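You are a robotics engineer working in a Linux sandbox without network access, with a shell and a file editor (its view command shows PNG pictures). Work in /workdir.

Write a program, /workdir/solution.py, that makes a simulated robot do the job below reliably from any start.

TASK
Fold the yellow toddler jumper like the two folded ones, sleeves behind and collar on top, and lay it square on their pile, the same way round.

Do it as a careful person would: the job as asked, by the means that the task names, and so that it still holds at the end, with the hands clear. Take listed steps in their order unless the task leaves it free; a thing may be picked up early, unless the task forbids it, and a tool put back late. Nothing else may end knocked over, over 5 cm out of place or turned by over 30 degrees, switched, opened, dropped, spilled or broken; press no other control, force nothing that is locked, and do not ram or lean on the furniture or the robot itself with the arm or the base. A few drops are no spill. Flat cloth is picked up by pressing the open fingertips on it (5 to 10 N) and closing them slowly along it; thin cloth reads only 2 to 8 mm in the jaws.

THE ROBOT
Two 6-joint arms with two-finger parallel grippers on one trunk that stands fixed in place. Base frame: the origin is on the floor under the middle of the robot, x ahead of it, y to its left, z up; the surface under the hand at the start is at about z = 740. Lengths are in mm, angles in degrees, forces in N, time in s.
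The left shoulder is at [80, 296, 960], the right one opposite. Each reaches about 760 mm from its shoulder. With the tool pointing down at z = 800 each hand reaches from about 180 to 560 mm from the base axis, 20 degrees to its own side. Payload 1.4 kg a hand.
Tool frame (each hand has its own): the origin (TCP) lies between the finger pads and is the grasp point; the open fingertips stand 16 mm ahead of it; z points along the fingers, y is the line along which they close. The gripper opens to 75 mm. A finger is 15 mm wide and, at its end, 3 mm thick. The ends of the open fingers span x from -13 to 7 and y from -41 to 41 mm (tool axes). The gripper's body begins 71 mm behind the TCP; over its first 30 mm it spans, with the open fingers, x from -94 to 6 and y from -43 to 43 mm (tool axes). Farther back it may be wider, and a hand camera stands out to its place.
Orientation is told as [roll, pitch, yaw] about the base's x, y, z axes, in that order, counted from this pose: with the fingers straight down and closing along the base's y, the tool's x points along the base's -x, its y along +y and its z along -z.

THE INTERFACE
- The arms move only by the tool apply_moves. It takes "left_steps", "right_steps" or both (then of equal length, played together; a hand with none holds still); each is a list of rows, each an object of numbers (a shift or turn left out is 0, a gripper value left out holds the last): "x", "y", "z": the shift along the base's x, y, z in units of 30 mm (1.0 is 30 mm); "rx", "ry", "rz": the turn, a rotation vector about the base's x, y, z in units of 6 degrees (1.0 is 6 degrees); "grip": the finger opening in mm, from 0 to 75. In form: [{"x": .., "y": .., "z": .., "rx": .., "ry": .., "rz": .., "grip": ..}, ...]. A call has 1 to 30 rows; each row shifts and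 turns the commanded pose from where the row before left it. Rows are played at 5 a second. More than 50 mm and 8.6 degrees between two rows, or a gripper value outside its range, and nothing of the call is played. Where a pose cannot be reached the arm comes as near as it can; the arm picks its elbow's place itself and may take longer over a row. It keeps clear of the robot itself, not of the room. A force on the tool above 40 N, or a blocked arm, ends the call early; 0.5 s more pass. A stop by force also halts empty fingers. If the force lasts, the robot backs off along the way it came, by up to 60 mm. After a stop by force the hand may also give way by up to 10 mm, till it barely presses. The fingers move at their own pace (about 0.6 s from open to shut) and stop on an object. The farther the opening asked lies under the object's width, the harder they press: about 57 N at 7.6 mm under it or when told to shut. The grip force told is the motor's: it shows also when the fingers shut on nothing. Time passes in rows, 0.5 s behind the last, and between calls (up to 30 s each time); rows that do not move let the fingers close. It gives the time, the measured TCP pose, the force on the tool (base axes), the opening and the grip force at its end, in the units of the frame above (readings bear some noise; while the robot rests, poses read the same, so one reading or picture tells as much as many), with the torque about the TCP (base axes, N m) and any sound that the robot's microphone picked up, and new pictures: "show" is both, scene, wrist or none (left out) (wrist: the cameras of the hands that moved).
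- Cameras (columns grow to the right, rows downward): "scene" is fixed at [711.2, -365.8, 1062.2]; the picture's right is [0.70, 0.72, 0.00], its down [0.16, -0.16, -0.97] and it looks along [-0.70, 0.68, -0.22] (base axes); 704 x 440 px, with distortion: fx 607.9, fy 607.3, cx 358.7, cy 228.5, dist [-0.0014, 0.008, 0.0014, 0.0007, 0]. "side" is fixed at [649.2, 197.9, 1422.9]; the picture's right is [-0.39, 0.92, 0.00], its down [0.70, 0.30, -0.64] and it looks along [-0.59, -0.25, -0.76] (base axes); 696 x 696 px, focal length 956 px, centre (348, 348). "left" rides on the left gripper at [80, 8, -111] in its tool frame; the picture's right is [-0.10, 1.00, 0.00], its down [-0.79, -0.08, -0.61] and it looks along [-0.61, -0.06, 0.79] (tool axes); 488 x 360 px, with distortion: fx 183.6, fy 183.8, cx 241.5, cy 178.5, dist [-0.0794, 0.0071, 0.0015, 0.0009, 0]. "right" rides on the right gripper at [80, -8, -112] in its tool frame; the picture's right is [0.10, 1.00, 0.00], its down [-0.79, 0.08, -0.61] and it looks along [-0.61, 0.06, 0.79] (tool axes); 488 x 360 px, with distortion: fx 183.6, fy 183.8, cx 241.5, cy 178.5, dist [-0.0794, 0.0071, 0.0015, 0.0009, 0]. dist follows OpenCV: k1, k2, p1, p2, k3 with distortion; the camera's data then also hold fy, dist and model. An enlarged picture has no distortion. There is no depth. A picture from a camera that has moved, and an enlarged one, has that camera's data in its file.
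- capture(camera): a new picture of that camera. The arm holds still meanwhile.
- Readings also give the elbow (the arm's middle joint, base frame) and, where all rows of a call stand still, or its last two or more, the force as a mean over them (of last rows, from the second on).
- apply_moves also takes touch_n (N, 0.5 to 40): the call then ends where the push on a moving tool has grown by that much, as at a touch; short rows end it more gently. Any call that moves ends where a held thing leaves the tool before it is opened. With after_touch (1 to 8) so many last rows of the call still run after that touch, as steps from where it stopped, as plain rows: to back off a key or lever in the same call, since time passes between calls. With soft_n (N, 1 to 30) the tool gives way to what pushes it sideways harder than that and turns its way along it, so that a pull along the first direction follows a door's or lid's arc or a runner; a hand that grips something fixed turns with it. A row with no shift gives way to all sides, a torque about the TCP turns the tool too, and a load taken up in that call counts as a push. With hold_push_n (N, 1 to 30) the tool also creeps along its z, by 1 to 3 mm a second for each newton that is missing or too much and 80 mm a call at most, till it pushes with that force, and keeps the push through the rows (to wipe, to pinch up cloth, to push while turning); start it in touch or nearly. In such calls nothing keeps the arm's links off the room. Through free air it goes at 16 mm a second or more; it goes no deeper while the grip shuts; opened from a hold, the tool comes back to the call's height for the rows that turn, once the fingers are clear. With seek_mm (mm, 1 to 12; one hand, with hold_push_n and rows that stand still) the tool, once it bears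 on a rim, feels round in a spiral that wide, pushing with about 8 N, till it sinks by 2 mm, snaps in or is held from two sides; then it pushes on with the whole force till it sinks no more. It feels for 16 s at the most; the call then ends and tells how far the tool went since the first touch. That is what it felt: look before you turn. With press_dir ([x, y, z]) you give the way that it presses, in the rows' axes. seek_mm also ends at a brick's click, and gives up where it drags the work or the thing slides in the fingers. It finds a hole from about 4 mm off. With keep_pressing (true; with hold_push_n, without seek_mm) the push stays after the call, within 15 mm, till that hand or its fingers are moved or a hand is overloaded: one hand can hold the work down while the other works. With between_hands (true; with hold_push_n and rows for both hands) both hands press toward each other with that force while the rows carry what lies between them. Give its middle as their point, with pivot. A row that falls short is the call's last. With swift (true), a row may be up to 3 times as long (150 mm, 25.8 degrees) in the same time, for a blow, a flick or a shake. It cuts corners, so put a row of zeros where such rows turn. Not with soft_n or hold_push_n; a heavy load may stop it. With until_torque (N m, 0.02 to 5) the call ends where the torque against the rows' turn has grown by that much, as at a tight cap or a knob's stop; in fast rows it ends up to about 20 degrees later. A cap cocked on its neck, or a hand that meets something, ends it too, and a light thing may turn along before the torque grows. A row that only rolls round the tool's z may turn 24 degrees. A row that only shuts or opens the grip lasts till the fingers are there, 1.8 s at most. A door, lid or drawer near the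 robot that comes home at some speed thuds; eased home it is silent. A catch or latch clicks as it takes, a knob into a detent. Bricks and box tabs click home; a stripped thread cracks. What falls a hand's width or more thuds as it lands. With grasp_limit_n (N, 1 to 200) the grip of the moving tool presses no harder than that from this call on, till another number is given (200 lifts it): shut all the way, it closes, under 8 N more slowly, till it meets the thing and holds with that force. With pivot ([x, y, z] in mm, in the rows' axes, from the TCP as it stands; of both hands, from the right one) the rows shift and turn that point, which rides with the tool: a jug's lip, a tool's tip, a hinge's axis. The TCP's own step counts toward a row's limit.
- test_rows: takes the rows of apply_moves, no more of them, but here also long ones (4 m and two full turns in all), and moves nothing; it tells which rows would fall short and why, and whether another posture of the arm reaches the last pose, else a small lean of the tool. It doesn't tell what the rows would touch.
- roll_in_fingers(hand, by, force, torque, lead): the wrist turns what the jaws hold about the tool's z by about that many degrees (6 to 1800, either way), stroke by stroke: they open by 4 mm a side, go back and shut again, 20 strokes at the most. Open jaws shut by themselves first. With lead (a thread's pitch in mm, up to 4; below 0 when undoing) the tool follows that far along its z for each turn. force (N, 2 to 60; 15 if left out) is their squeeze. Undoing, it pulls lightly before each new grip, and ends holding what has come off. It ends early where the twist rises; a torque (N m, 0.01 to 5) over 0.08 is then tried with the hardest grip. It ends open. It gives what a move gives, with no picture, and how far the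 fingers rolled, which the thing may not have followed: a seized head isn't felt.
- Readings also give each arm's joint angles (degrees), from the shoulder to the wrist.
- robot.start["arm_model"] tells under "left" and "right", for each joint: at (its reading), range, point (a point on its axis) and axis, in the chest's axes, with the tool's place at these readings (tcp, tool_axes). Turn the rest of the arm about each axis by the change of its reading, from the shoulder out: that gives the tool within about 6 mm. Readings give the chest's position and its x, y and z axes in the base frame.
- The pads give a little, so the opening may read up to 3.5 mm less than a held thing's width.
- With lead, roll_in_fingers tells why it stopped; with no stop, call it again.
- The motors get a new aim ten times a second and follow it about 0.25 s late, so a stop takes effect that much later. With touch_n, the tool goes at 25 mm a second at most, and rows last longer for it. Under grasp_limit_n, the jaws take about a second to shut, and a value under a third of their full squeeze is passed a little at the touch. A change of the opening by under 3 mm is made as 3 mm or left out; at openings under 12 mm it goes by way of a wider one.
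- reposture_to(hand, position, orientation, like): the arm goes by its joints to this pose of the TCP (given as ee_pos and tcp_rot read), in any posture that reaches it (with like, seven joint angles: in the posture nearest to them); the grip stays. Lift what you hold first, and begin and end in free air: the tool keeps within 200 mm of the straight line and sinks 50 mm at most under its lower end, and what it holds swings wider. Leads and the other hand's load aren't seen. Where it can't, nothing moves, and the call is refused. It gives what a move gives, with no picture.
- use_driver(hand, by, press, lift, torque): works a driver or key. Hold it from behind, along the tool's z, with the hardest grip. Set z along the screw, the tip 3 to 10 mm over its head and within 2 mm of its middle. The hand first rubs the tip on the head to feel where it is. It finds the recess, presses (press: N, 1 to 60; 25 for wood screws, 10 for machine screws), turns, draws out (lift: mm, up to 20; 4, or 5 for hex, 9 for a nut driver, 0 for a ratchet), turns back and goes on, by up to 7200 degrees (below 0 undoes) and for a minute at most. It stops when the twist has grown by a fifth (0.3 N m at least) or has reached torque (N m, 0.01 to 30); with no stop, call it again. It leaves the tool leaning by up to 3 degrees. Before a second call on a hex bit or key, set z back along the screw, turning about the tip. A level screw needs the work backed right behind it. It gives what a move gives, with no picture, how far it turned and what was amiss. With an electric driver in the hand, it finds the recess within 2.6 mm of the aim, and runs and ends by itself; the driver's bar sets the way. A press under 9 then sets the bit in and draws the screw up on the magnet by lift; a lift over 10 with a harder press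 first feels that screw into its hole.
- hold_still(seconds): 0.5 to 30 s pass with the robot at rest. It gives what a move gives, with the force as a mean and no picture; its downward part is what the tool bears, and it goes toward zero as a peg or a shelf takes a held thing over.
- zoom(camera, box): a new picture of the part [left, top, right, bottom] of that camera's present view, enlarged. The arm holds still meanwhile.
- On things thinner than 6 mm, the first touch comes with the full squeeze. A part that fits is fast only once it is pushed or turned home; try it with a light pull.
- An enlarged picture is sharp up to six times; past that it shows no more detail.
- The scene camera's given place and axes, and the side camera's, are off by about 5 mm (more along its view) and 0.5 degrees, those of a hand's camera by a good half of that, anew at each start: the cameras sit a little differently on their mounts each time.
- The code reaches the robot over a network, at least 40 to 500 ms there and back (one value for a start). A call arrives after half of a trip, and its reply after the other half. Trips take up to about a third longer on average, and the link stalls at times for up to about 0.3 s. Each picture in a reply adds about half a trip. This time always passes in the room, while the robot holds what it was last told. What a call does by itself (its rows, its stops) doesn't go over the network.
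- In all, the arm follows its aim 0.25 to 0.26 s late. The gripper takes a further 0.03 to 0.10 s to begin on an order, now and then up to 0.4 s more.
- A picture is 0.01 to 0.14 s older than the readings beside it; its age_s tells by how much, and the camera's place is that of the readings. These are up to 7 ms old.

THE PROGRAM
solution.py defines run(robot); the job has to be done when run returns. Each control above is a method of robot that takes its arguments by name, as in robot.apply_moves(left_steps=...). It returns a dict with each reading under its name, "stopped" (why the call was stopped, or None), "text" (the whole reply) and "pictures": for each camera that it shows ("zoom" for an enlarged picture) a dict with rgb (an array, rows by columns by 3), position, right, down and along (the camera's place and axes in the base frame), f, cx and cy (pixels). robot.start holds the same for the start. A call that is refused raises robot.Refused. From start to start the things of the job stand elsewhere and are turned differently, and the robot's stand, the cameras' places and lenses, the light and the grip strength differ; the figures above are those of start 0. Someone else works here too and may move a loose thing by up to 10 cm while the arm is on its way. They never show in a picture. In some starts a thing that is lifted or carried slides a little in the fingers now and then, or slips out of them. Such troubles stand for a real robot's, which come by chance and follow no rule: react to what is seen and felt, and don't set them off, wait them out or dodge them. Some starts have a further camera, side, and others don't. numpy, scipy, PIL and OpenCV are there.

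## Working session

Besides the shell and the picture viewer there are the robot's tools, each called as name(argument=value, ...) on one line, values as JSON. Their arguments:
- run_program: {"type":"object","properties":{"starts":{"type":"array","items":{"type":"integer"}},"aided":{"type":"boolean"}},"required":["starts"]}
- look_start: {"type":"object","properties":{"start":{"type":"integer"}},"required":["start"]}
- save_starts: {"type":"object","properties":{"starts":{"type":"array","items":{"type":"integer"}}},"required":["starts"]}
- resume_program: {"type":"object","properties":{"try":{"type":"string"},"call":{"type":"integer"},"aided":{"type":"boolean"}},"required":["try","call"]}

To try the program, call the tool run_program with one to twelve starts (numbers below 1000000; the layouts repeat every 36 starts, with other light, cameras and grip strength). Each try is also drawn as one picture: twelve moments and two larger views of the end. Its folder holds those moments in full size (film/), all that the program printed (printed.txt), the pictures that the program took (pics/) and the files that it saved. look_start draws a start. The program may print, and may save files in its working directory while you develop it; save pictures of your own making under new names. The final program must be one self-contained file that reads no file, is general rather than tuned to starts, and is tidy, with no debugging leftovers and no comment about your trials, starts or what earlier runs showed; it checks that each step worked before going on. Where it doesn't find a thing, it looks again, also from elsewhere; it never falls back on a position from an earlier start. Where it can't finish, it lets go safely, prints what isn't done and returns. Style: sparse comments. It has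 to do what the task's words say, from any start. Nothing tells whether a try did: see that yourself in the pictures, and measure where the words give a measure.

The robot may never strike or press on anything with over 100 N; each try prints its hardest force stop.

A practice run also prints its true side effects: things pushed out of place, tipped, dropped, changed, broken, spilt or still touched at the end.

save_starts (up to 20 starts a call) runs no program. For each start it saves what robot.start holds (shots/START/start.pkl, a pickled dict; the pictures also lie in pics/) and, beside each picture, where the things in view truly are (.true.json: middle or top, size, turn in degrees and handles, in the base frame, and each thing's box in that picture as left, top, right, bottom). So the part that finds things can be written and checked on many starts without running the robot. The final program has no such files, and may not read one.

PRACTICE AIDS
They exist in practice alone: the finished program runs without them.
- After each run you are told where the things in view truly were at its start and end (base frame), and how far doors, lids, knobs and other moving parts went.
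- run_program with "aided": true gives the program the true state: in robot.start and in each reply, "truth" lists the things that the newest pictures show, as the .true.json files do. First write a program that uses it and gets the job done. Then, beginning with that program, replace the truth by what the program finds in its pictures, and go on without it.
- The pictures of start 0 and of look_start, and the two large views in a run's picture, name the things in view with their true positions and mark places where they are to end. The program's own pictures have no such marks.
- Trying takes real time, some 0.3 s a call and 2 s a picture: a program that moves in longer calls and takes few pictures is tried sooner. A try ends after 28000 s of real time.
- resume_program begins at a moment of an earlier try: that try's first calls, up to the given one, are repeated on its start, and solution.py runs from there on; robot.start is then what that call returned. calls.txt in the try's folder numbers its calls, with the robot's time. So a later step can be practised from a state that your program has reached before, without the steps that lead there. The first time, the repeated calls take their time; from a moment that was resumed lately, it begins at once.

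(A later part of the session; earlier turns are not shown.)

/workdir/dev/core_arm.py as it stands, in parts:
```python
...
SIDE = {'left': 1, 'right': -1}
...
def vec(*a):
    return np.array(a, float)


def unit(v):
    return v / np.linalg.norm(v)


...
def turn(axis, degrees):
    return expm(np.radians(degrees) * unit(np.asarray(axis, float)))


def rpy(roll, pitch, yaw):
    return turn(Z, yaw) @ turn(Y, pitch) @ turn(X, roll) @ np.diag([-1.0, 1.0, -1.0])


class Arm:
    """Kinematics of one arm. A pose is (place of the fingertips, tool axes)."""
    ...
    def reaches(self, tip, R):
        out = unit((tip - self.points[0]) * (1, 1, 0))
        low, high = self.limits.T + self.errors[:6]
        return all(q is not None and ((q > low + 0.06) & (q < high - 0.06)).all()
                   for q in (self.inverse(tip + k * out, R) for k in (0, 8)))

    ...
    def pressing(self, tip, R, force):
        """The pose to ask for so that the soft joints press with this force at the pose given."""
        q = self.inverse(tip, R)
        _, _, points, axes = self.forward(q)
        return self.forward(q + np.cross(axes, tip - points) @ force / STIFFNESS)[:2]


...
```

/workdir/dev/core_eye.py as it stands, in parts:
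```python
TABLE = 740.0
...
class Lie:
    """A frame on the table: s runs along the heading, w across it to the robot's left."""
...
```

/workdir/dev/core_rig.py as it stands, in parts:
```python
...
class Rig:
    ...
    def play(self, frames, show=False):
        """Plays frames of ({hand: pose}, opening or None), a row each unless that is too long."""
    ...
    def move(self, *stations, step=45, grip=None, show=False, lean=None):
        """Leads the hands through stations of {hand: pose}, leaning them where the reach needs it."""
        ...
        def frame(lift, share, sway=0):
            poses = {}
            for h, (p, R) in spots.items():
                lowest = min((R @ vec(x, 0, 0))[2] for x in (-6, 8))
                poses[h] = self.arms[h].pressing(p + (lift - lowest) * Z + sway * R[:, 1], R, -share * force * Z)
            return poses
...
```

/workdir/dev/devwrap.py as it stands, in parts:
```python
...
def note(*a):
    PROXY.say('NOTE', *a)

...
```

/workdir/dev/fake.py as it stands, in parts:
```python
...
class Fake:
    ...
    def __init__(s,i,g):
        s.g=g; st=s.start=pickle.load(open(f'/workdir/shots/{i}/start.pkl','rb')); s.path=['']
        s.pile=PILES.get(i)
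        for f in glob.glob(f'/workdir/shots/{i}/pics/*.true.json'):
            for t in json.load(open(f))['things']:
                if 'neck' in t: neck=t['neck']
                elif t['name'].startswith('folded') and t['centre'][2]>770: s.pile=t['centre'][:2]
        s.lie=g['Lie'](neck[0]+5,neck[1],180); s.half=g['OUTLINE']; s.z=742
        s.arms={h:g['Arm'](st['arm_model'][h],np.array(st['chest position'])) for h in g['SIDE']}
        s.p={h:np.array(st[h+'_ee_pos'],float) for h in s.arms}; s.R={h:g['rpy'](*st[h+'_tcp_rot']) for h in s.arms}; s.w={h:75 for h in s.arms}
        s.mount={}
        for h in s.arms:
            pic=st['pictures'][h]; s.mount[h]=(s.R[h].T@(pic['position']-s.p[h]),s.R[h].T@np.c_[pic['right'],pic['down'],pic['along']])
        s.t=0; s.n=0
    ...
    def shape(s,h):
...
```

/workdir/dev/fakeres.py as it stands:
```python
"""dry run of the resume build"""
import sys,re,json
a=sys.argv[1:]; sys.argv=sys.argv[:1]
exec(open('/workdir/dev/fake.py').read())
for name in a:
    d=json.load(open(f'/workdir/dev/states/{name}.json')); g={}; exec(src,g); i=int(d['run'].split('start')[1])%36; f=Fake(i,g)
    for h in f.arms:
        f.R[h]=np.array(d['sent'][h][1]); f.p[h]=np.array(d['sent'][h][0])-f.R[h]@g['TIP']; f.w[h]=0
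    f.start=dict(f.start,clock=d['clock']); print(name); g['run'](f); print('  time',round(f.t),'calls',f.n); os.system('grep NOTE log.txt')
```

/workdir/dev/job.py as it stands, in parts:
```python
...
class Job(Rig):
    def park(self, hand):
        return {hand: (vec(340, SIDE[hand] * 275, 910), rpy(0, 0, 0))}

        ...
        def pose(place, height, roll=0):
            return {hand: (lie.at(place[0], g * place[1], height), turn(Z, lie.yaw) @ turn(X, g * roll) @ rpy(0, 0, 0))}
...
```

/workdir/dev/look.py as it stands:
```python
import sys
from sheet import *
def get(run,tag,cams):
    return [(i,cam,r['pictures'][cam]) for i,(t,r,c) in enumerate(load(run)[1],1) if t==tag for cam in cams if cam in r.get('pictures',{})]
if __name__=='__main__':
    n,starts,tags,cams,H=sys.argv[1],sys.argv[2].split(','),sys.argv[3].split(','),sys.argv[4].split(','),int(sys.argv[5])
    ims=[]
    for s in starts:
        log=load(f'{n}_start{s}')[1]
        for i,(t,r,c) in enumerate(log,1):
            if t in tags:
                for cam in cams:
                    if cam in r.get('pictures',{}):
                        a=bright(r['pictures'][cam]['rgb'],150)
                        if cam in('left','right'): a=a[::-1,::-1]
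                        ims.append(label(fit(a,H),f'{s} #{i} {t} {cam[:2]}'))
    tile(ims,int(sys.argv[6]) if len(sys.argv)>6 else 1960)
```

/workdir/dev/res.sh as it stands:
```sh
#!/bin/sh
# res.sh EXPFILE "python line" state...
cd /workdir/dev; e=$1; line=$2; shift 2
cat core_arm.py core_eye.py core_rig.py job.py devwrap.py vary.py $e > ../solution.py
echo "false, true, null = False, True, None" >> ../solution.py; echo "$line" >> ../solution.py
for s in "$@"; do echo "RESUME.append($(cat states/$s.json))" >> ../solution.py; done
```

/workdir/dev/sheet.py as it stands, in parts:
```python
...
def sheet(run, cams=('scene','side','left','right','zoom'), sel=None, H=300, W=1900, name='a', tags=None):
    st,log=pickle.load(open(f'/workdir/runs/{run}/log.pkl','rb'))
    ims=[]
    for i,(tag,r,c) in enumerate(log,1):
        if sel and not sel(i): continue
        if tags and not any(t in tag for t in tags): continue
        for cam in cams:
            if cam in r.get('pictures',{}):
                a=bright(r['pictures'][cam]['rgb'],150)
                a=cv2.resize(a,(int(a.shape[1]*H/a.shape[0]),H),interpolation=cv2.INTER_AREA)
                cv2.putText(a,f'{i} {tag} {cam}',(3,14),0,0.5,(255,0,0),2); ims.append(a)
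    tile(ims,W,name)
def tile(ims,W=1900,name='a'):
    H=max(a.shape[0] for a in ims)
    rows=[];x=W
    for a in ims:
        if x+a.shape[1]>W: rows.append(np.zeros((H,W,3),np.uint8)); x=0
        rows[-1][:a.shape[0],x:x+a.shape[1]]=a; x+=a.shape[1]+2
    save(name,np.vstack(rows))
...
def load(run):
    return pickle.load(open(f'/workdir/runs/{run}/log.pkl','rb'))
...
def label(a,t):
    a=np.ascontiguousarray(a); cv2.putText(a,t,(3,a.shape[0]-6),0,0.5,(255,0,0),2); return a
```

resume_program(try="018_start21", call=86, aided=true)

```text
start 21: the program ran to its end; ended at 208 s after 28 calls; force stops 0; side effects: none; picture: runs/019_start21/film.png
truly, at the start (base frame, mm): yellow toddler jumper middle [463.0, 50.0, 742.0], its own corners (two of the hem, then the upper outer ends) [[362.0, 403.0, 746.0], [362.0, -303.0, 746.0], [605.0, -114.0, 741.0], [605.0, 214.0, 741.0]], the middle of its top edge [646.0, 50.0, 742.0], 100% lying open; folded toddler jumper middle [402.0, -454.0, 778.0], turned -89.0 degrees; folded toddler jumper middle [396.0, -446.0, 753.0], turned -91.0 degrees
truly, at the end (base frame, mm): yellow toddler jumper middle [396.0, -445.0, 792.0], its own corners (two of the hem, then the upper outer ends) [[466.0, -409.0, 769.0], [473.0, -458.0, 750.0], [442.0, -472.0, 770.0], [436.0, -394.0, 781.0]], the middle of its top edge [471.0, -464.0, 781.0], 20% lying open; folded toddler jumper middle [304.0, -459.0, 778.0], turned -82.0 degrees; folded toddler jumper middle [331.0, -444.0, 753.0], turned -87.0 degrees; green muslin middle [458.0, -751.0, 758.0], its own corners [[446.0, -753.0, 741.0], [420.0, -832.0, 741.0], [526.0, -805.0, 741.0], [557.0, -673.0, 741.0]], 29% lying open
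```

resume_program(try="018_start22", call=86, aided=true)

```text
start 22: the program ran to its end; ended at 166 s after 3 calls; force stops 0; side effects: none; picture: runs/020_start22/film.png
truly, at the start (base frame, mm): yellow toddler jumper middle [413.0, -50.0, 742.0], its own corners (two of the hem, then the upper outer ends) [[312.0, 303.0, 746.0], [312.0, -403.0, 746.0], [555.0, -215.0, 741.0], [555.0, 114.0, 741.0]], the middle of its top edge [596.0, -50.0, 742.0], 100% lying open; folded toddler jumper middle [352.0, -554.0, 778.0], turned -89.0 degrees; folded toddler jumper middle [346.0, -547.0, 753.0], turned -91.0 degrees
truly, at the end (base frame, mm): yellow toddler jumper middle [491.0, -6.0, 754.0], its own corners (two of the hem, then the upper outer ends) [[547.0, 59.0, 745.0], [556.0, -77.0, 747.0], [541.0, -85.0, 755.0], [552.0, 46.0, 747.0]], the middle of its top edge [593.0, -14.0, 748.0], 26% lying open
FAILED 3 Stopped('out of reach') ['experiment', 'carry', 'play']
```

```bash
ls /workdir/runs | tail -4
```

```text
018_start22
018_start23
019_start21
020_start22
```

```bash
cd /workdir/dev; cat ../runs/020_start22/log.txt | cut -c1-300; grep "NOTE\|TRUTH\|    |" ../runs/019_start21/log.txt | cut -c1-300; python3 look.py 019 21 carry,check_pile/look scene,right 300
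```

```text
NOTE 018_start22 {'tilt': 72, 'depth': 52, 'hover': 1.5, 'skew': 22, 'hang': 55, 'far': 320, 'end': 55, 'held': 30}
#1 carry apply_moves t=162.8 real 3 
    l 12 tip [346.1 273.8 908.6] [1.0, -1.9, 0.2] err [-0.2  1.2 -0.7] F [-0.9, 0.6, -0.4] w 74.6 0.1
    r 12 tip [405.    4.1 881.5] [56.6, -1.3, -69.1] err [-0.2 -0.5  2.4] F [-1.2, -1.0, 0.8] w 74.9 0.1
#2 carry apply_moves t=163.8 real 5 
    r 2 tip [ 4.096e+02 -2.000e-01  7.978e+02] [71.2, -1.5, -69.8] err [-2.6 -1.4 -1.1] F [0.1, -0.5, -0.5] w 74.9 0.1
#3 carry apply_moves t=165.5 real 7 
    r 5 tip [ 4.095e+02 -6.000e-01  7.742e+02] [71.5, -1.5, -69.8] err [10.9 10.4 37.9] F [-2.7, -2.5, 7.6] w 74.6 0.1
    | right hand out of reach, approached as far as the arm can: row 5 (row 5: the arm would meet the robot's body; short by 6.0 mm and 1.0 degrees)
NOTE FAILED Stopped('out of reach') [('<lambda>', 731), ('experiment', 808), ('carry', 776), ('play', 360)]
NOTE 018_start21 {'tilt': 55, 'depth': 28, 'hover': 4, 'skew': 22, 'hang': 40, 'far': 320, 'end': 55, 'held': 12}
NOTE floor 0.7
NOTE clamp 6.2
TRUTH {'centre': [396.0, -445.0, 792.0], 'corners': [[347.0, -541.0, 809.0], [491.0, -503.0, 746.0], [449.0, -356.0, 774.0], [341.0, -366.0, 804.0]], 'top_z': 831.0, 'neck': [471.0, -464.0, 781.0], 'lies_open': 0.2}
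TRUTH {'centre': [396.0, -445.0, 792.0], 'corners': [[347.0, -541.0, 809.0], [491.0, -503.0, 746.0], [449.0, -356.0, 774.0], [341.0, -366.0, 804.0]], 'top_z': 831.0, 'neck': [471.0, -464.0, 781.0], 'lies_open': 0.2}
NOTE on pile middle [ 392. -435.] yaw 28.6 size 163 x 167 out 7 off [-9. 14.]
```

View /workdir/v/a.png

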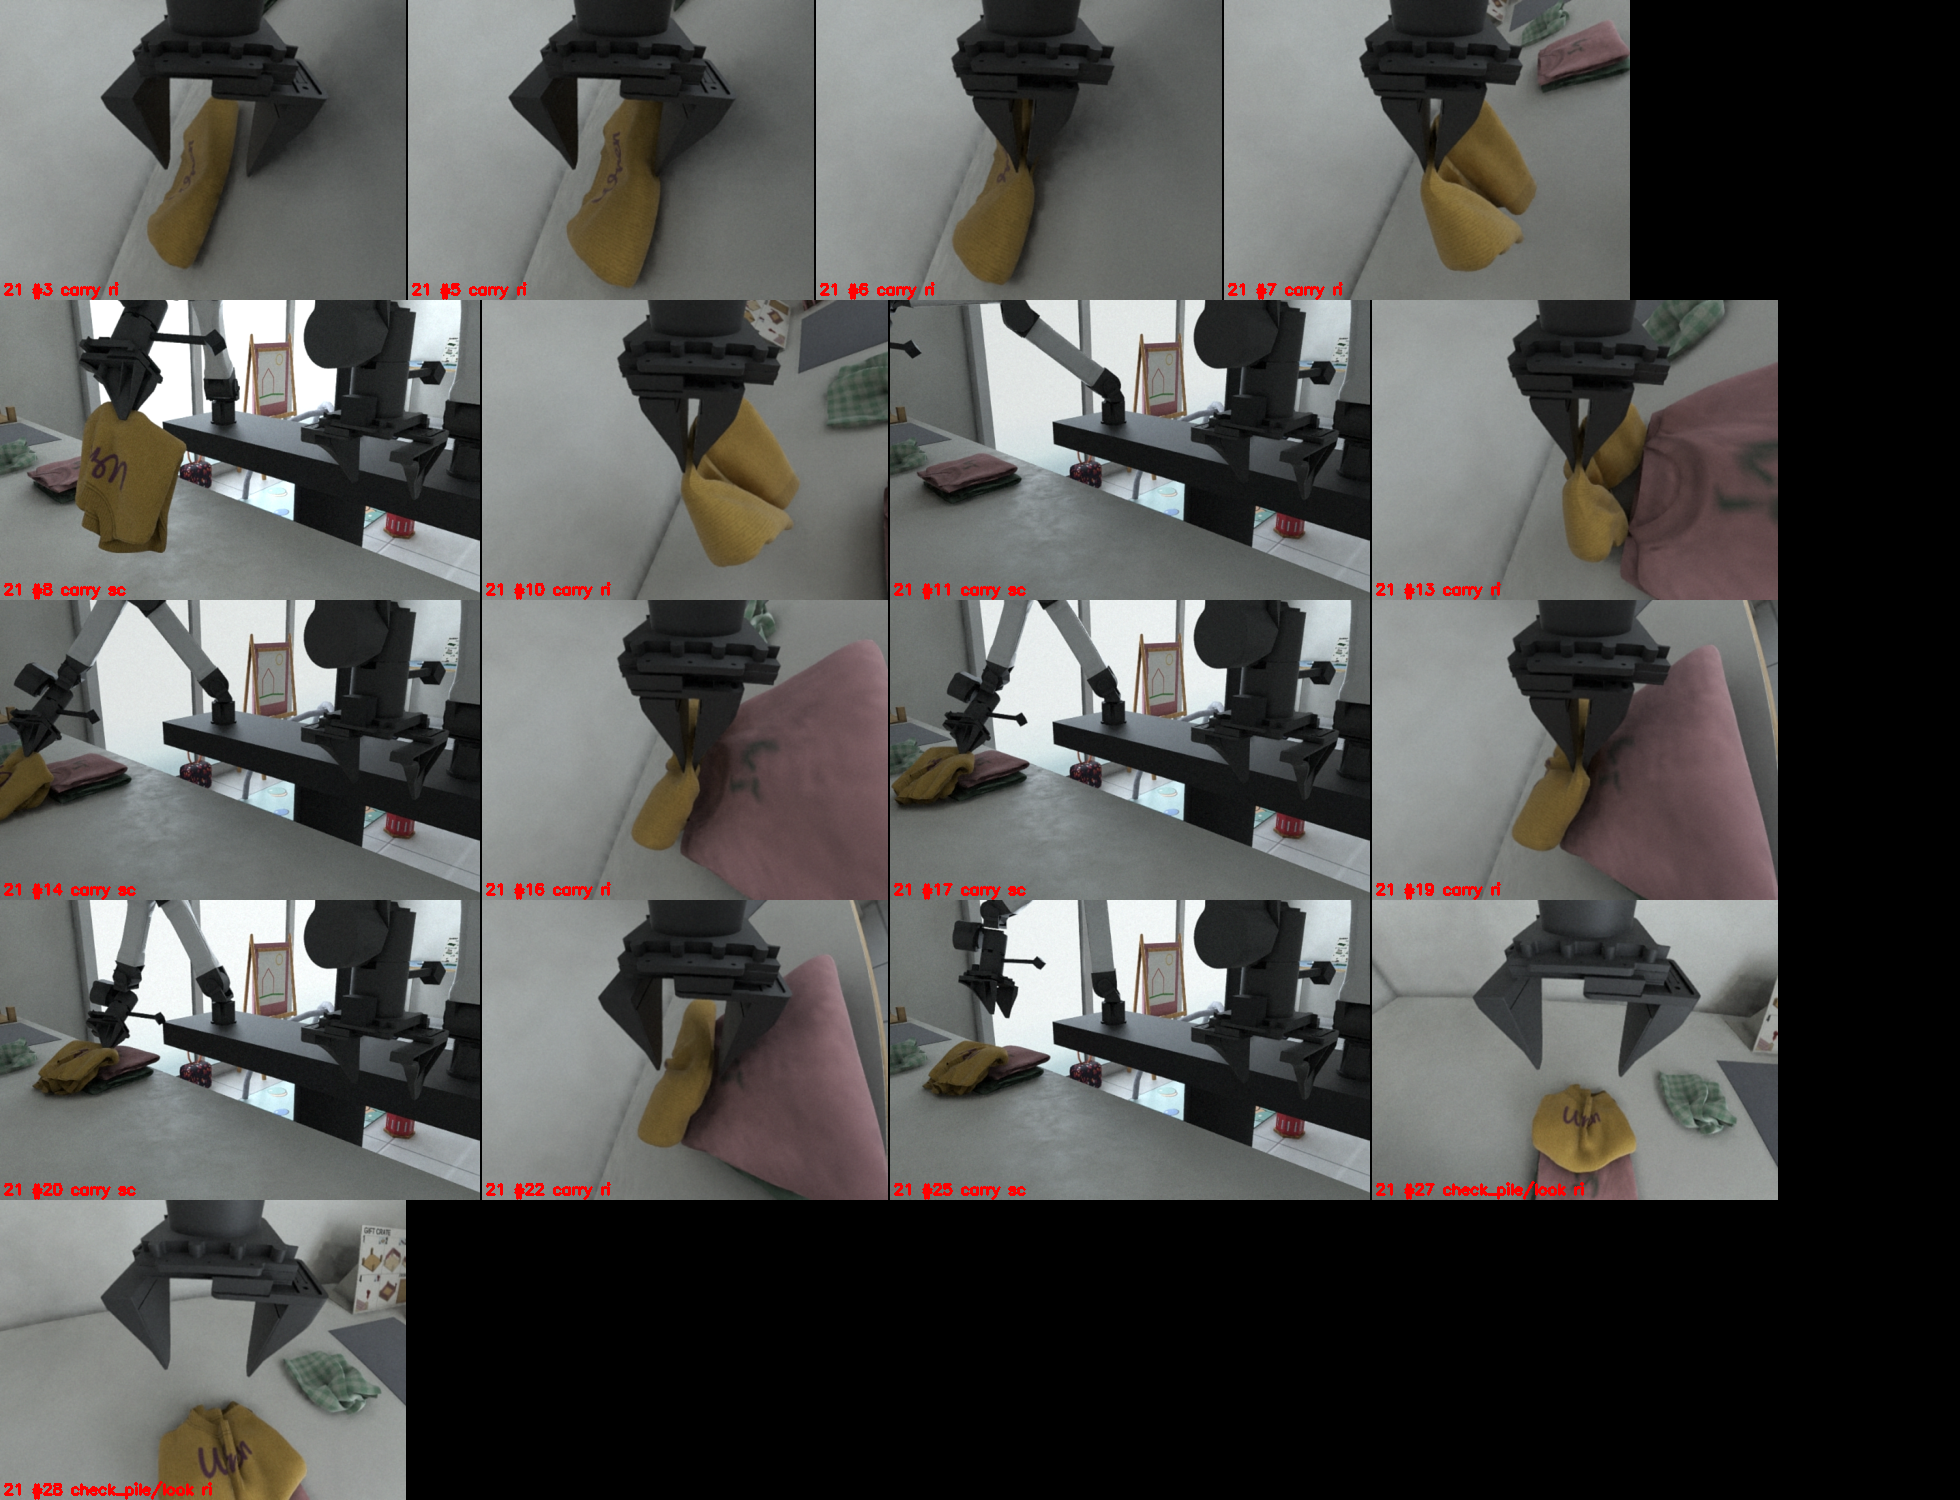

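```bash
cd /workdir/dev
cat > x2.py <<'E'

SHOT_TAGS = ('carry',)
V = dict(tilt=55, depth=28, hover=4, skew=20, back=-15, low=30, touch=162, held=5, hang=0, reverse=True, y=-120)
VS = {}
def carry(self, packet, pile):
    arm, tilt, depth, skew = self.arms['right'], V['tilt'], V['depth'], V['skew']

    def at(frame, s, height, tilt, opening=0):
        R = turn(Z, frame.yaw + skew) @ turn(Y, -tilt) @ rpy(0, 0, -90)
        return frame.at(s, 0, height) + opening / 2 * R[:, 1] * np.sign(R[2, 1]), R
    right = lambda *a: {'right': at(*a)}

    def held(frame, s, height, tilt):
        return {'right': (frame.at(s, 0, height), turn(Z, frame.yaw) @ turn(Y, -tilt) @ turn(X, skew) @ rpy(0, 0, -90))}
    f = packet.frame
    self.move({**self.park('left'), **right(f, -35, 110, tilt - 15, 75)}, grip=75)
    self.move(right(f, -20, 25, tilt, 75))
    self.play([({'right': arm.pressing(*at(f, -20, z, tilt, 75), -force * Z)}, 75)
               for z, force in ((12, 0), (4, 0), (-1, 1), (-2, 3), (-2, 4))])
    p, R = self.pose('right')
    floor = (p - 37.5 * R[:, 1] * np.sign(R[2, 1]))[2] - TABLE
    note('floor %.1f' % floor)
    z = floor + V['hover']
    self.play([(right(f, -20, z + 1, tilt, 75), 75), (right(f, -19, z + 1, tilt, 75), 75)])
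    self.play([(right(f, s, z, tilt, 75), 75) for s in np.arange(-14, depth + 1, 6)], show=True)
    self.play([(right(f, depth, floor + 7 - w / 25, tilt, w), w) for w in (66, 57, 48, 39, 30, 21, 13, 0, 0)], show=True)
    note('clamp', self.state['right_grip_width'])
    self.move(right(f, depth + 10, 50, tilt), held(f, depth + 50, 130, 40), held(f, depth + 50, 215, 30), step=25, show=True)
    t, back = Lie(0, V['y'], 0), V['back']
    self.move(held(t, 275, 215, 5), step=30, show=True)
    self.move(held(t, 290, 180, 0), held(t, 320, 145, back / 2), held(t, 390, 85, back), held(t, 445, V['low'], back), step=20, show=True)
    self.move(held(t, 440, 60, back), held(t, 400, 130, back), held(t, 345, 190, back), held(t, 335, 255, back / 2), step=20, show=True)
    g = Lie(*Lie(*pile.middle, pile.yaw).at(-packet.length / 2, 0)[:2], pile.yaw)
    s, end = V['touch'], V['held']
    self.move(held(g, s + 12, 255, V['hang'] + 15), step=30, show=True)
    self.move(held(g, s + 8, 232, 17), held(g, s - 8, 205, 22), held(g, (s + end) / 2 - 8, 140, 38), step=15, show=True)
    self.move(held(g, end + 18, 85, 50), right(g, end, 62, tilt), step=15, show=True)
    self.play([(right(g, end - w / 5, 58, tilt, w), w) for w in (15, 30, 45)], show=True)
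    self.move(right(g, -25, 58, tilt, 45), step=10)
    self.move(right(g, -20, 150, 20, 45))
Job.carry = carry
E
sed -n '/^def check_pile/,$p' x1.py > xtail.py; cat xtail.py >> x2.py
./res.sh x2.py "" 018_start21_86 018_start22_86; python3 fakeres.py 018_start21_86 018_start22_86
```

```text
NOTE 018_start21 {'tilt': 55, 'depth': 28, 'hover': 4, 'skew': 20, 'back': -15, 'low': 30, 'touch': 162, 'held': 5, 'hang': 0, 'reverse': True, 'y': -120}
NOTE floor 3.4
NOTE clamp 4
NOTE FAILED Failed('a place is out of reach') [('<lambda>', 731), ('experiment', 812), ('carry', 789), ('move', 369), ('leaned', 105)]
NOTE 018_start22 {'tilt': 55, 'depth': 28, 'hover': 4, 'skew': 20, 'back': -15, 'low': 30, 'touch': 162, 'held': 5, 'hang': 0, 'reverse': True, 'y': -120}
NOTE floor 1.6
NOTE clamp 4
NOTE FAILED Failed('a place is out of reach') [('<lambda>', 731), ('experiment', 812), ('carry', 789), ('move', 369), ('leaned', 105)]
018_start21_86
FAILED 6 Failed('a place is out of reach') ['experiment', 'carry', 'move', 'leaned']
  time 12 calls 6
018_start22_86
FAILED 6 Failed('a place is out of reach') ['experiment', 'carry', 'move', 'leaned']
  time 12 calls 6
```

```bash
cd /workdir/dev; cat > t12.py <<'E'
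import pickle
exec(open('core_arm.py').read())
st=pickle.load(open('/workdir/shots/0/start.pkl','rb'))
arm=Arm(st['arm_model']['right'],np.array(st['chest position']))
def R_of(skew,tilt,cam=-90): return turn(Y,-tilt)@turn(X,skew)@rpy(0,0,cam)
for p in [(500,0,870),(500,0,955),(480,-100,955),(275,-120,955),(275,-200,955),(445,-120,770),(445,-200,770),(400,-200,770),(345,-200,930),(390,-454,990),(490,-454,990),(390,-604,990),(490,-604,990),(220,-454,800),(220,-604,800),(320,-454,800),(320,-604,800)]:
    out=[]
    for tilt in (-30,-15,0,15,30,45,55):
        ok=[s for s in range(-50,61,10) if arm.reaches(vec(*p),R_of(s,tilt))]
        out.append(f'{tilt}:{ok[0]}..{ok[-1]}' if ok else f'{tilt}:-')
    print(p,out)
E
python3 t12.py
```

```text
(500, 0, 870) ['-30:-', '-15:30..40', '0:40..40', '15:30..50', '30:30..60', '45:20..60', '55:10..60']
(500, 0, 955) ['-30:-', '-15:-', '0:40..40', '15:30..50', '30:30..60', '45:20..60', '55:10..60']
(480, -100, 955) ['-30:-', '-15:50..60', '0:10..60', '15:0..60', '30:0..60', '45:0..60', '55:0..60']
(275, -120, 955) ['-30:30..60', '-15:10..60', '0:20..60', '15:30..60', '30:30..60', '45:30..60', '55:20..60']
(275, -200, 955) ['-30:-', '-15:10..60', '0:-10..60', '15:0..60', '30:0..60', '45:10..60', '55:10..60']
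(445, -120, 770) ['-30:30..60', '-15:-10..60', '0:-10..60', '15:0..60', '30:0..60', '45:0..60', '55:0..60']
(445, -200, 770) ['-30:40..60', '-15:-30..60', '0:-20..60', '15:-20..60', '30:-20..60', '45:-20..60', '55:-20..60']
(400, -200, 770) ['-30:0..60', '-15:-30..60', '0:-20..60', '15:-20..60', '30:-10..60', '45:-10..60', '55:-10..60']
(345, -200, 930) ['-30:-', '-15:0..60', '0:-10..60', '15:-10..60', '30:-10..60', '45:0..60', '55:-10..60']
(390, -454, 990) ['-30:-', '-15:-', '0:-50..-10', '15:-50..20', '30:-50..30', '45:-50..40', '55:-50..40']
(490, -454, 990) ['-30:-', '-15:-', '0:-50..-40', '15:-50..0', '30:-50..30', '45:-50..40', '55:-50..40']
(390, -604, 990) ['-30:-50..-50', '-15:-50..-40', '0:-50..-20', '15:-50..-10', '30:-50..10', '45:-50..20', '55:-50..20']
(490, -604, 990) ['-30:-', '-15:-', '0:-50..-50', '15:-50..-20', '30:-50..0', '45:-50..10', '55:-50..20']
(220, -454, 800) ['-30:-50..30', '-15:-50..40', '0:-50..50', '15:-30..50', '30:-20..50', '45:-10..50', '55:-10..50']
(220, -604, 800) ['-30:-50..0', '-15:-50..20', '0:-50..20', '15:-50..30', '30:-50..30', '45:-50..30', '55:-40..20']
(320, -454, 800) ['-30:-50..10', '-15:-50..30', '0:-50..40', '15:-50..50', '30:-50..50', '45:-20..50', '55:-10..50']
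(320, -604, 800) ['-30:-50..-10', '-15:-50..0', '0:-50..20', '15:-50..20', '30:-50..30', '45:-50..30', '55:-40..30']
```

```bash
cd /workdir/dev; python3 - <<'E'
s=open('x2.py').read()
s=s.replace("y=-120","y=-195")
s=s.replace("held(f, depth + 50, 130, 40), held(f, depth + 50, 215, 30)","right(f, depth + 50, 130, 50), right(f, depth + 50, 215, 45)")
s=s.replace("self.move(held(t, 275, 215, 5), step=30, show=True)","self.move(held(Lie(0, -130, 0), 430, 215, 30), held(t, 275, 215, 5), step=30, show=True)")
s=s.replace("held(t, 445, V['low'], back)","held(t, 435, V['low'], back)").replace("held(t, 440, 60, back), held(t, 400, 130, back), held(t, 345, 190, back), held(t, 335, 255, back / 2)","held(t, 430, 60, back), held(t, 390, 130, back), held(t, 345, 190, back / 2), held(t, 335, 255, 10)")
s=s.replace("V['hang'] + 15","V['hang']").replace("hang=0","hang=35").replace("232, 17","232, V['hang']").replace("205, 22","205, V['hang']").replace("140, 38","140, 42")
open('x2.py','w').write(s)
E
./res.sh x2.py "" 018_start21_86 018_start22_86; python3 fakeres.py 018_start21_86 018_start22_86
```

```text
NOTE 018_start21 {'tilt': 55, 'depth': 28, 'hover': 4, 'skew': 20, 'back': -15, 'low': 30, 'touch': 162, 'held': 5, 'hang': 35, 'reverse': True, 'y': -195}
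NOTE floor 3.4
NOTE clamp 4
NOTE on pile middle [ 485. -485.] yaw 16.9 size 280 x 626 out 111 off [ 84. -36.]
NOTE 018_start22 {'tilt': 55, 'depth': 28, 'hover': 4, 'skew': 20, 'back': -15, 'low': 30, 'touch': 162, 'held': 5, 'hang': 35, 'reverse': True, 'y': -195}
NOTE floor 1.6
NOTE clamp 4
NOTE on pile middle [ 422. -534.] yaw 11.6 size 287 x 567 out 108 off [70. 15.]
018_start21_86
  time 42 calls 18
018_start22_86
  time 43 calls 18
```

resume_program(try="018_start21", call=86, aided=true)

```text
start 21: the program ran to its end; ended at 215 s after 34 calls; force stops 0; side effects: none; picture: runs/021_start21/film.png
truly, at the start (base frame, mm): yellow toddler jumper middle [463.0, 50.0, 742.0], its own corners (two of the hem, then the upper outer ends) [[362.0, 403.0, 746.0], [362.0, -303.0, 746.0], [605.0, -114.0, 741.0], [605.0, 214.0, 741.0]], the middle of its top edge [646.0, 50.0, 742.0], 100% lying open; folded toddler jumper middle [402.0, -454.0, 778.0], turned -89.0 degrees; folded toddler jumper middle [396.0, -446.0, 753.0], turned -91.0 degrees
truly, at the end (base frame, mm): yellow toddler jumper middle [387.0, -447.0, 810.0], its own corners (two of the hem, then the upper outer ends) [[451.0, -393.0, 802.0], [474.0, -441.0, 796.0], [446.0, -477.0, 819.0], [433.0, -402.0, 815.0]], the middle of its top edge [466.0, -449.0, 827.0], 20% lying open; folded toddler jumper middle [402.0, -454.0, 778.0], turned -89.0 degrees; folded toddler jumper middle [396.0, -446.0, 753.0], turned -91.0 degrees; green muslin middle [458.0, -751.0, 758.0], its own corners [[446.0, -753.0, 741.0], [420.0, -832.0, 741.0], [526.0, -805.0, 741.0], [557.0, -673.0, 741.0]], 29% lying open
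```

```bash
cd /workdir/dev; grep "NOTE\|TRUTH\|    |" ../runs/021_start21/log.txt | cut -c1-300; python3 look.py 021 21 carry,check_pile/look scene,right 300
```

```text
NOTE 018_start21 {'tilt': 55, 'depth': 28, 'hover': 4, 'skew': 20, 'back': -15, 'low': 30, 'touch': 162, 'held': 5, 'hang': 35, 'reverse': True, 'y': -195}
NOTE floor 0.7
NOTE clamp 6.4
TRUTH {'centre': [387.0, -447.0, 810.0], 'corners': [[340.0, -538.0, 803.0], [472.0, -514.0, 820.0], [448.0, -372.0, 797.0], [328.0, -364.0, 806.0]], 'top_z': 846.0, 'neck': [466.0, -449.0, 827.0], 'lies_open': 0.2}
TRUTH {'centre': [387.0, -447.0, 810.0], 'corners': [[340.0, -538.0, 803.0], [472.0, -514.0, 820.0], [448.0, -372.0, 797.0], [328.0, -364.0, 806.0]], 'top_z': 846.0, 'neck': [466.0, -449.0, 827.0], 'lies_open': 0.2}
NOTE on pile middle [ 394. -442.] yaw 11.8 size 172 x 174 out 13 off [-7.  7.]
```

View /workdir/v/a.png

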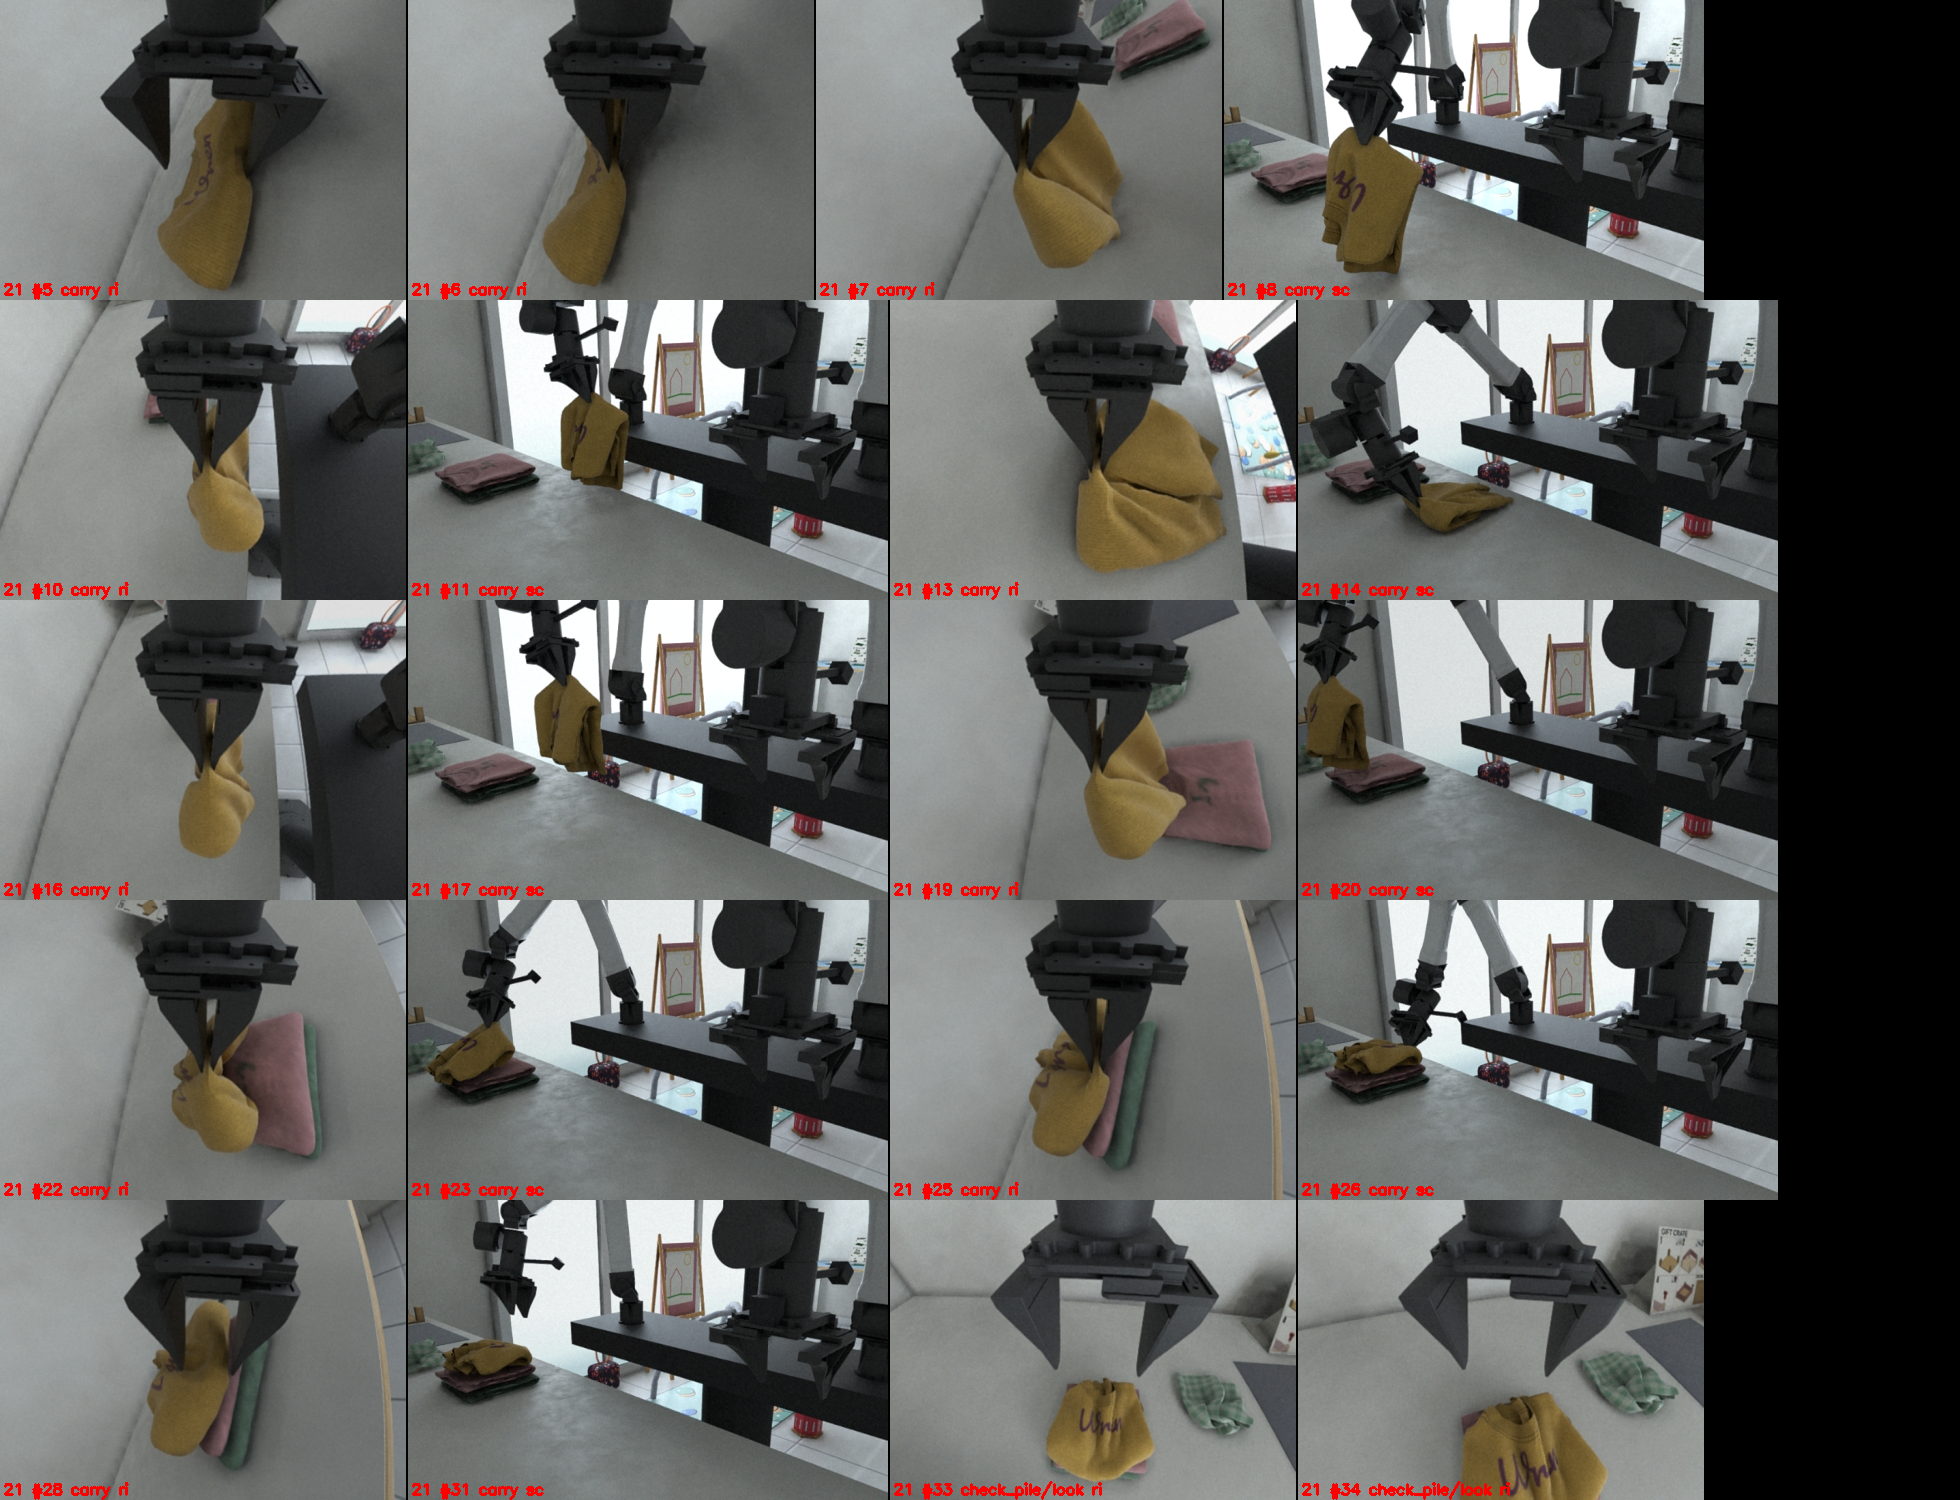

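```bash
cd /workdir/dev
cat > x3.py <<'E'

SHOT_TAGS = ('carry',)
V = dict(tilt=65, depth=68, force=1.2, skew=20, held=60, hang=72, end=60, lead=35)
VS = {}
def carry(self, packet, pile):
    arm, tilt, depth, skew = self.arms['right'], V['tilt'], V['depth'], V['skew']

    def at(frame, s, height, tilt, opening=0):
        R = turn(Z, frame.yaw + skew) @ turn(Y, -tilt) @ rpy(0, 0, -90)
        w = (s - depth / 2) * np.tan(np.radians(skew)) * (s < depth + 1) + depth / 2 * np.tan(np.radians(skew)) * (s >= depth + 1)
        return frame.at(s, w, height) + opening / 2 * R[:, 1] * np.sign(R[2, 1]), R
    right = lambda *a: {'right': at(*a)}
    f = packet.frame
    self.move({**self.park('left'), **right(f, -25, 110, tilt - 20, 75)}, grip=75)
    self.move(right(f, -14, 25, tilt, 75))
    self.play([({'right': arm.pressing(*at(f, -14, z, tilt, 75), -force * Z)}, 75)
               for z, force in ((12, 0), (4, 0), (-1, 1), (-2, 2), (-2, 3))], show=True)
    p, R = self.pose('right')
    floor = (p - 37.5 * R[:, 1] * np.sign(R[2, 1]))[2] - TABLE
    note('floor %.1f' % floor)
    for part in np.array_split(np.linspace(-12, depth, 18), 3):
        self.play([({'right': arm.pressing(*at(f, s, floor, tilt, 75), -V['force'] * Z)}, 75) for s in part], show=True)
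    self.play([(right(f, depth, floor + 18 - w / 5, tilt, w), w) for w in (66, 57, 48, 39, 30, 21, 13, 0, 0)], show=True)
    note('clamp', self.state['right_grip_width'])
    hang, held, end = V['hang'], V['held'], V['end']
    self.move(right(f, depth + 10, 70, hang), right(f, depth + 20, 190, hang), step=25, show=True)
    g = Lie(*Lie(*pile.middle, pile.yaw).at(-packet.length / 2, 0)[:2], pile.yaw)
    self.move(right(g, held + V['lead'] + 15, 190, hang), step=30, show=True)
    self.move(right(g, held + V['lead'], 140, hang), right(g, held + 8, 90, tilt), right(g, held, 68, end), step=12, show=True)
    self.play([(right(g, held, 66 - w / 6, end, w), w) for w in (15, 30, 45)], show=True)
    self.move(right(g, 15, 57, end, 45), right(g, -25, 57, end - 5, 45), step=8)
    self.move(right(g, -20, 150, 20, 45))
Job.carry = carry
E
cat xtail.py >> x3.py
./res.sh x3.py "" 018_start21_86 018_start22_86; python3 fakeres.py 018_start21_86 018_start22_86
```

```text
NOTE 018_start21 {'tilt': 65, 'depth': 68, 'force': 1.2, 'skew': 20, 'held': 60, 'hang': 72, 'end': 60, 'lead': 35}
NOTE floor 3.4
NOTE clamp 4
NOTE on pile middle [ 485. -485.] yaw 16.9 size 280 x 626 out 111 off [ 84. -36.]
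NOTE 018_start22 {'tilt': 65, 'depth': 68, 'force': 1.2, 'skew': 20, 'held': 60, 'hang': 72, 'end': 60, 'lead': 35}
NOTE floor 1.6
NOTE clamp 4
NOTE on pile middle [ 422. -534.] yaw 11.6 size 287 x 567 out 108 off [70. 15.]
018_start21_86
  time 34 calls 15
018_start22_86
  time 36 calls 15
```

resume_program(try="018_start21", call=86, aided=true)

```text
start 21: the program ran to its end; ended at 176 s after 4 calls; force stops 1, the hardest at 40 N; side effects: none; picture: runs/022_start21/film.png
truly, at the start (base frame, mm): yellow toddler jumper middle [463.0, 50.0, 742.0], its own corners (two of the hem, then the upper outer ends) [[362.0, 403.0, 746.0], [362.0, -303.0, 746.0], [605.0, -114.0, 741.0], [605.0, 214.0, 741.0]], the middle of its top edge [646.0, 50.0, 742.0], 100% lying open; folded toddler jumper middle [402.0, -454.0, 778.0], turned -89.0 degrees; folded toddler jumper middle [396.0, -446.0, 753.0], turned -91.0 degrees
truly, at the end (base frame, mm): yellow toddler jumper middle [505.0, -7.0, 754.0], its own corners (two of the hem, then the upper outer ends) [[572.0, 61.0, 745.0], [568.0, -69.0, 745.0], [560.0, -66.0, 750.0], [564.0, 54.0, 748.0]], the middle of its top edge [609.0, -11.0, 742.0], 26% lying open; folded toddler jumper middle [396.0, -446.0, 753.0], turned -91.0 degrees; folded toddler jumper middle [402.0, -454.0, 778.0], turned -89.0 degrees
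FAILED 4 Stopped('stopped in row 5 (right hand): the force on the tool passed its limit at 40 N (th ['experiment', 'carry', 'play']
```

```bash
cd /workdir/dev; cat ../runs/022_start21/log.txt | grep -v capture | cut -c1-200 | head -30;  grep "NOTE\|TRUTH\|    |" ../runs/022_start21/log.txt | cut -c1-300; python3 look.py 022 21 carry,check_pile/look scene,right 300
```

```text
NOTE 018_start21 {'tilt': 65, 'depth': 68, 'force': 1.2, 'skew': 20, 'held': 60, 'hang': 72, 'end': 60, 'lead': 35}
#1 carry apply_moves t=171.0 real 2 
    l 9 tip [346.4 273.3 907.5] [-1.2, -1.8, -1.8] err [ 0.3  1.3 -0.5] F [0.2, 0.6, -0.7] w 75.0 0.1
    r 9 tip [431.7 -21.9 873.3] [43.9, 1.8, -73.7] err [ 0.  -2.3  0.6] F [0.1, 0.5, 0.4] w 75.0 0.0
#2 carry apply_moves t=172.3 real 3 
    r 3 tip [433.8 -19.7 796.3] [64.0, 2.3, -73.4] err [ 1.6 -0.1  1.1] F [-0.1, -0.1, 1.0] w 75.0 0.1
#3 carry apply_moves t=174.0 real 6 
    r 5 tip [430.2 -22.3 770.2] [63.9, 1.7, -73.4] err [10.7  7.1 28. ] F [-4.1, -2.1, 6.9] w 74.5 0.0
NOTE floor 0.0
#4 carry apply_moves t=175.8 real 8 stopped in row 5 (right hand): the force on the tool passed its limit at 40 N (the readings are from after the stop); the commanded pose is now the measured one
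    r 6 tip [439.  -17.2 773.8] [64.6, 2.6, -72.9] err [-13.9  -1.8  14.9] F [0.0, -0.2, -0.5] w 75.0 0.0
    | stops so far: 1, the hardest at 40 N
NOTE FAILED Stopped('stopped in row 5 (right hand): the force on the tool passed its limit at 40 N (the readings are from after the stop); the commanded pose is n [('<lambda>', 731), ('experiment', 80
NOTE 018_start21 {'tilt': 65, 'depth': 68, 'force': 1.2, 'skew': 20, 'held': 60, 'hang': 72, 'end': 60, 'lead': 35}
NOTE floor 0.0
    | stops so far: 1, the hardest at 40 N
NOTE FAILED Stopped('stopped in row 5 (right hand): the force on the tool passed its limit at 40 N (the readings are from after the stop); the commanded pose is n [('<lambda>', 731), ('experiment', 804), ('carry', 783), ('play', 360)]
```

View /workdir/v/a.png

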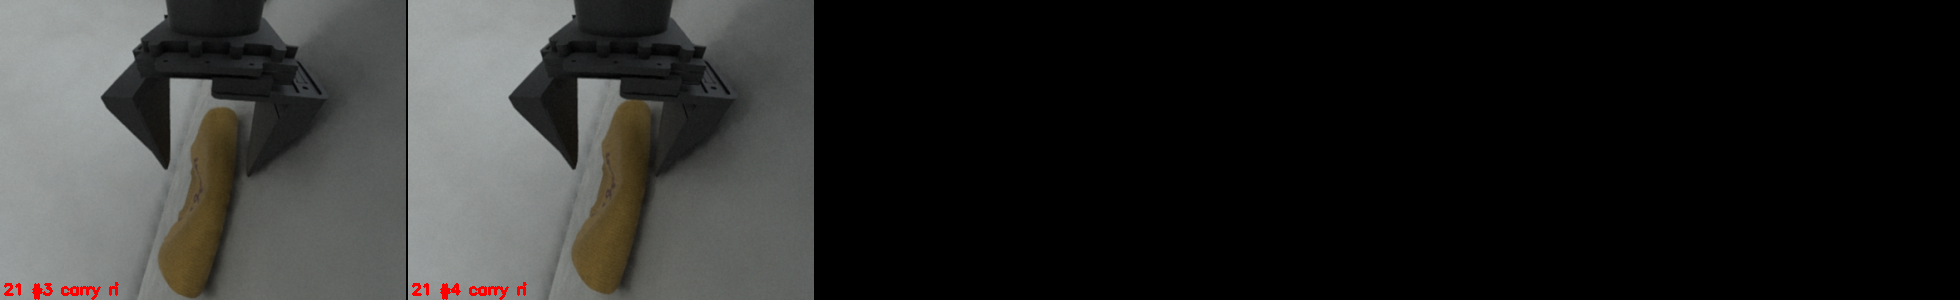

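```bash
cd /workdir/dev; cat > t13.py <<'E'
from sheet import *
import glob
exec(open('core_arm.py').read())
c=[]
def consider(name,pic,state):
    for h in SIDE:
        R=rpy(*state[h+'_tcp_rot']); p=np.array(state[h+'_ee_pos']); A=np.c_[pic['right'],pic['down'],pic['along']]
        d=p-60*R[:,2]-pic['position']; l=d@A; u=l[:2]/l[2]*pic['f']+(pic['cx'],pic['cy']); H,W=pic['rgb'].shape[:2]
        if l[2]>0 and 70<u[0]<W-70 and 70<u[1]<H-70: c.append((abs(unit(d)@R[:,1]),abs(unit(d)@R[:,0]),pic['f']/l[2],name,pic,p,R,state[h+'_grip_width']))
for i in range(36):
    st=pickle.load(open(f'/workdir/shots/{i}/start.pkl','rb'))
    for cam in ('scene','side'):
        if cam in st['pictures']: consider(f'{i}{cam}',st['pictures'][cam],st)
for run in ['018_start%d'%i for i in range(13,24)]+['021_start21']:
    st,log=load(run); last=st
    for i,(t,r,e) in enumerate(log,1):
        if 'clock' in r: last=r
        for cam in ('scene','side'):
            if cam in r.get('pictures',{}): consider(f'{run} {i}{cam}',r['pictures'][cam],last)
ims=[]
for k in (0,1):
  for a in sorted([a for a in c if a[k]>0.96],key=lambda a:-a[2])[:8:2]:
    _,_,_,name,pic,p,R,w=a; A=np.c_[pic['right'],pic['down'],pic['along']]
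    zs=np.arange(-200,40,0.5); xs=np.arange(-130,110,0.5); Zg,Xg=np.meshgrid(zs,xs,indexing='ij')
    side=np.sign((pic['position']-p)@R[:,1])*(w/2+5)
    own=np.dstack([Xg,0*Xg+side,Zg]) if k==0 else np.dstack([0*Xg-20,Xg+10,Zg])
    l=(p+own@R.T-pic['position'])@A; u=(l[...,:2]/l[...,2:]*pic['f']+(pic['cx'],pic['cy'])).astype(np.float32)
    im=cv2.remap(np.clip(255*(pic['rgb']/255.)**0.55,0,255).astype(np.uint8),u,None,cv2.INTER_CUBIC)
    for x in range(-120,101,20):
        j=int((x+130-10*k)*2); cv2.line(im,(j,470),(j,480),(255,0,0),1); cv2.putText(im,str(x),(j-12,466),0,0.35,(255,0,0),1)
        for z in range(-200,41,20): cv2.circle(im,(j,(z+200)*2),1,(255,0,0),-1)
    for z in range(-180,41,20): cv2.putText(im,str(z),(0,(z+200)*2+3),0,0.35,(255,0,0),1)
    ims.append(label(im,f'{name} w={w}'))
tile(ims,1930)
E
python3 t13.py
```

```text
(no output)
```

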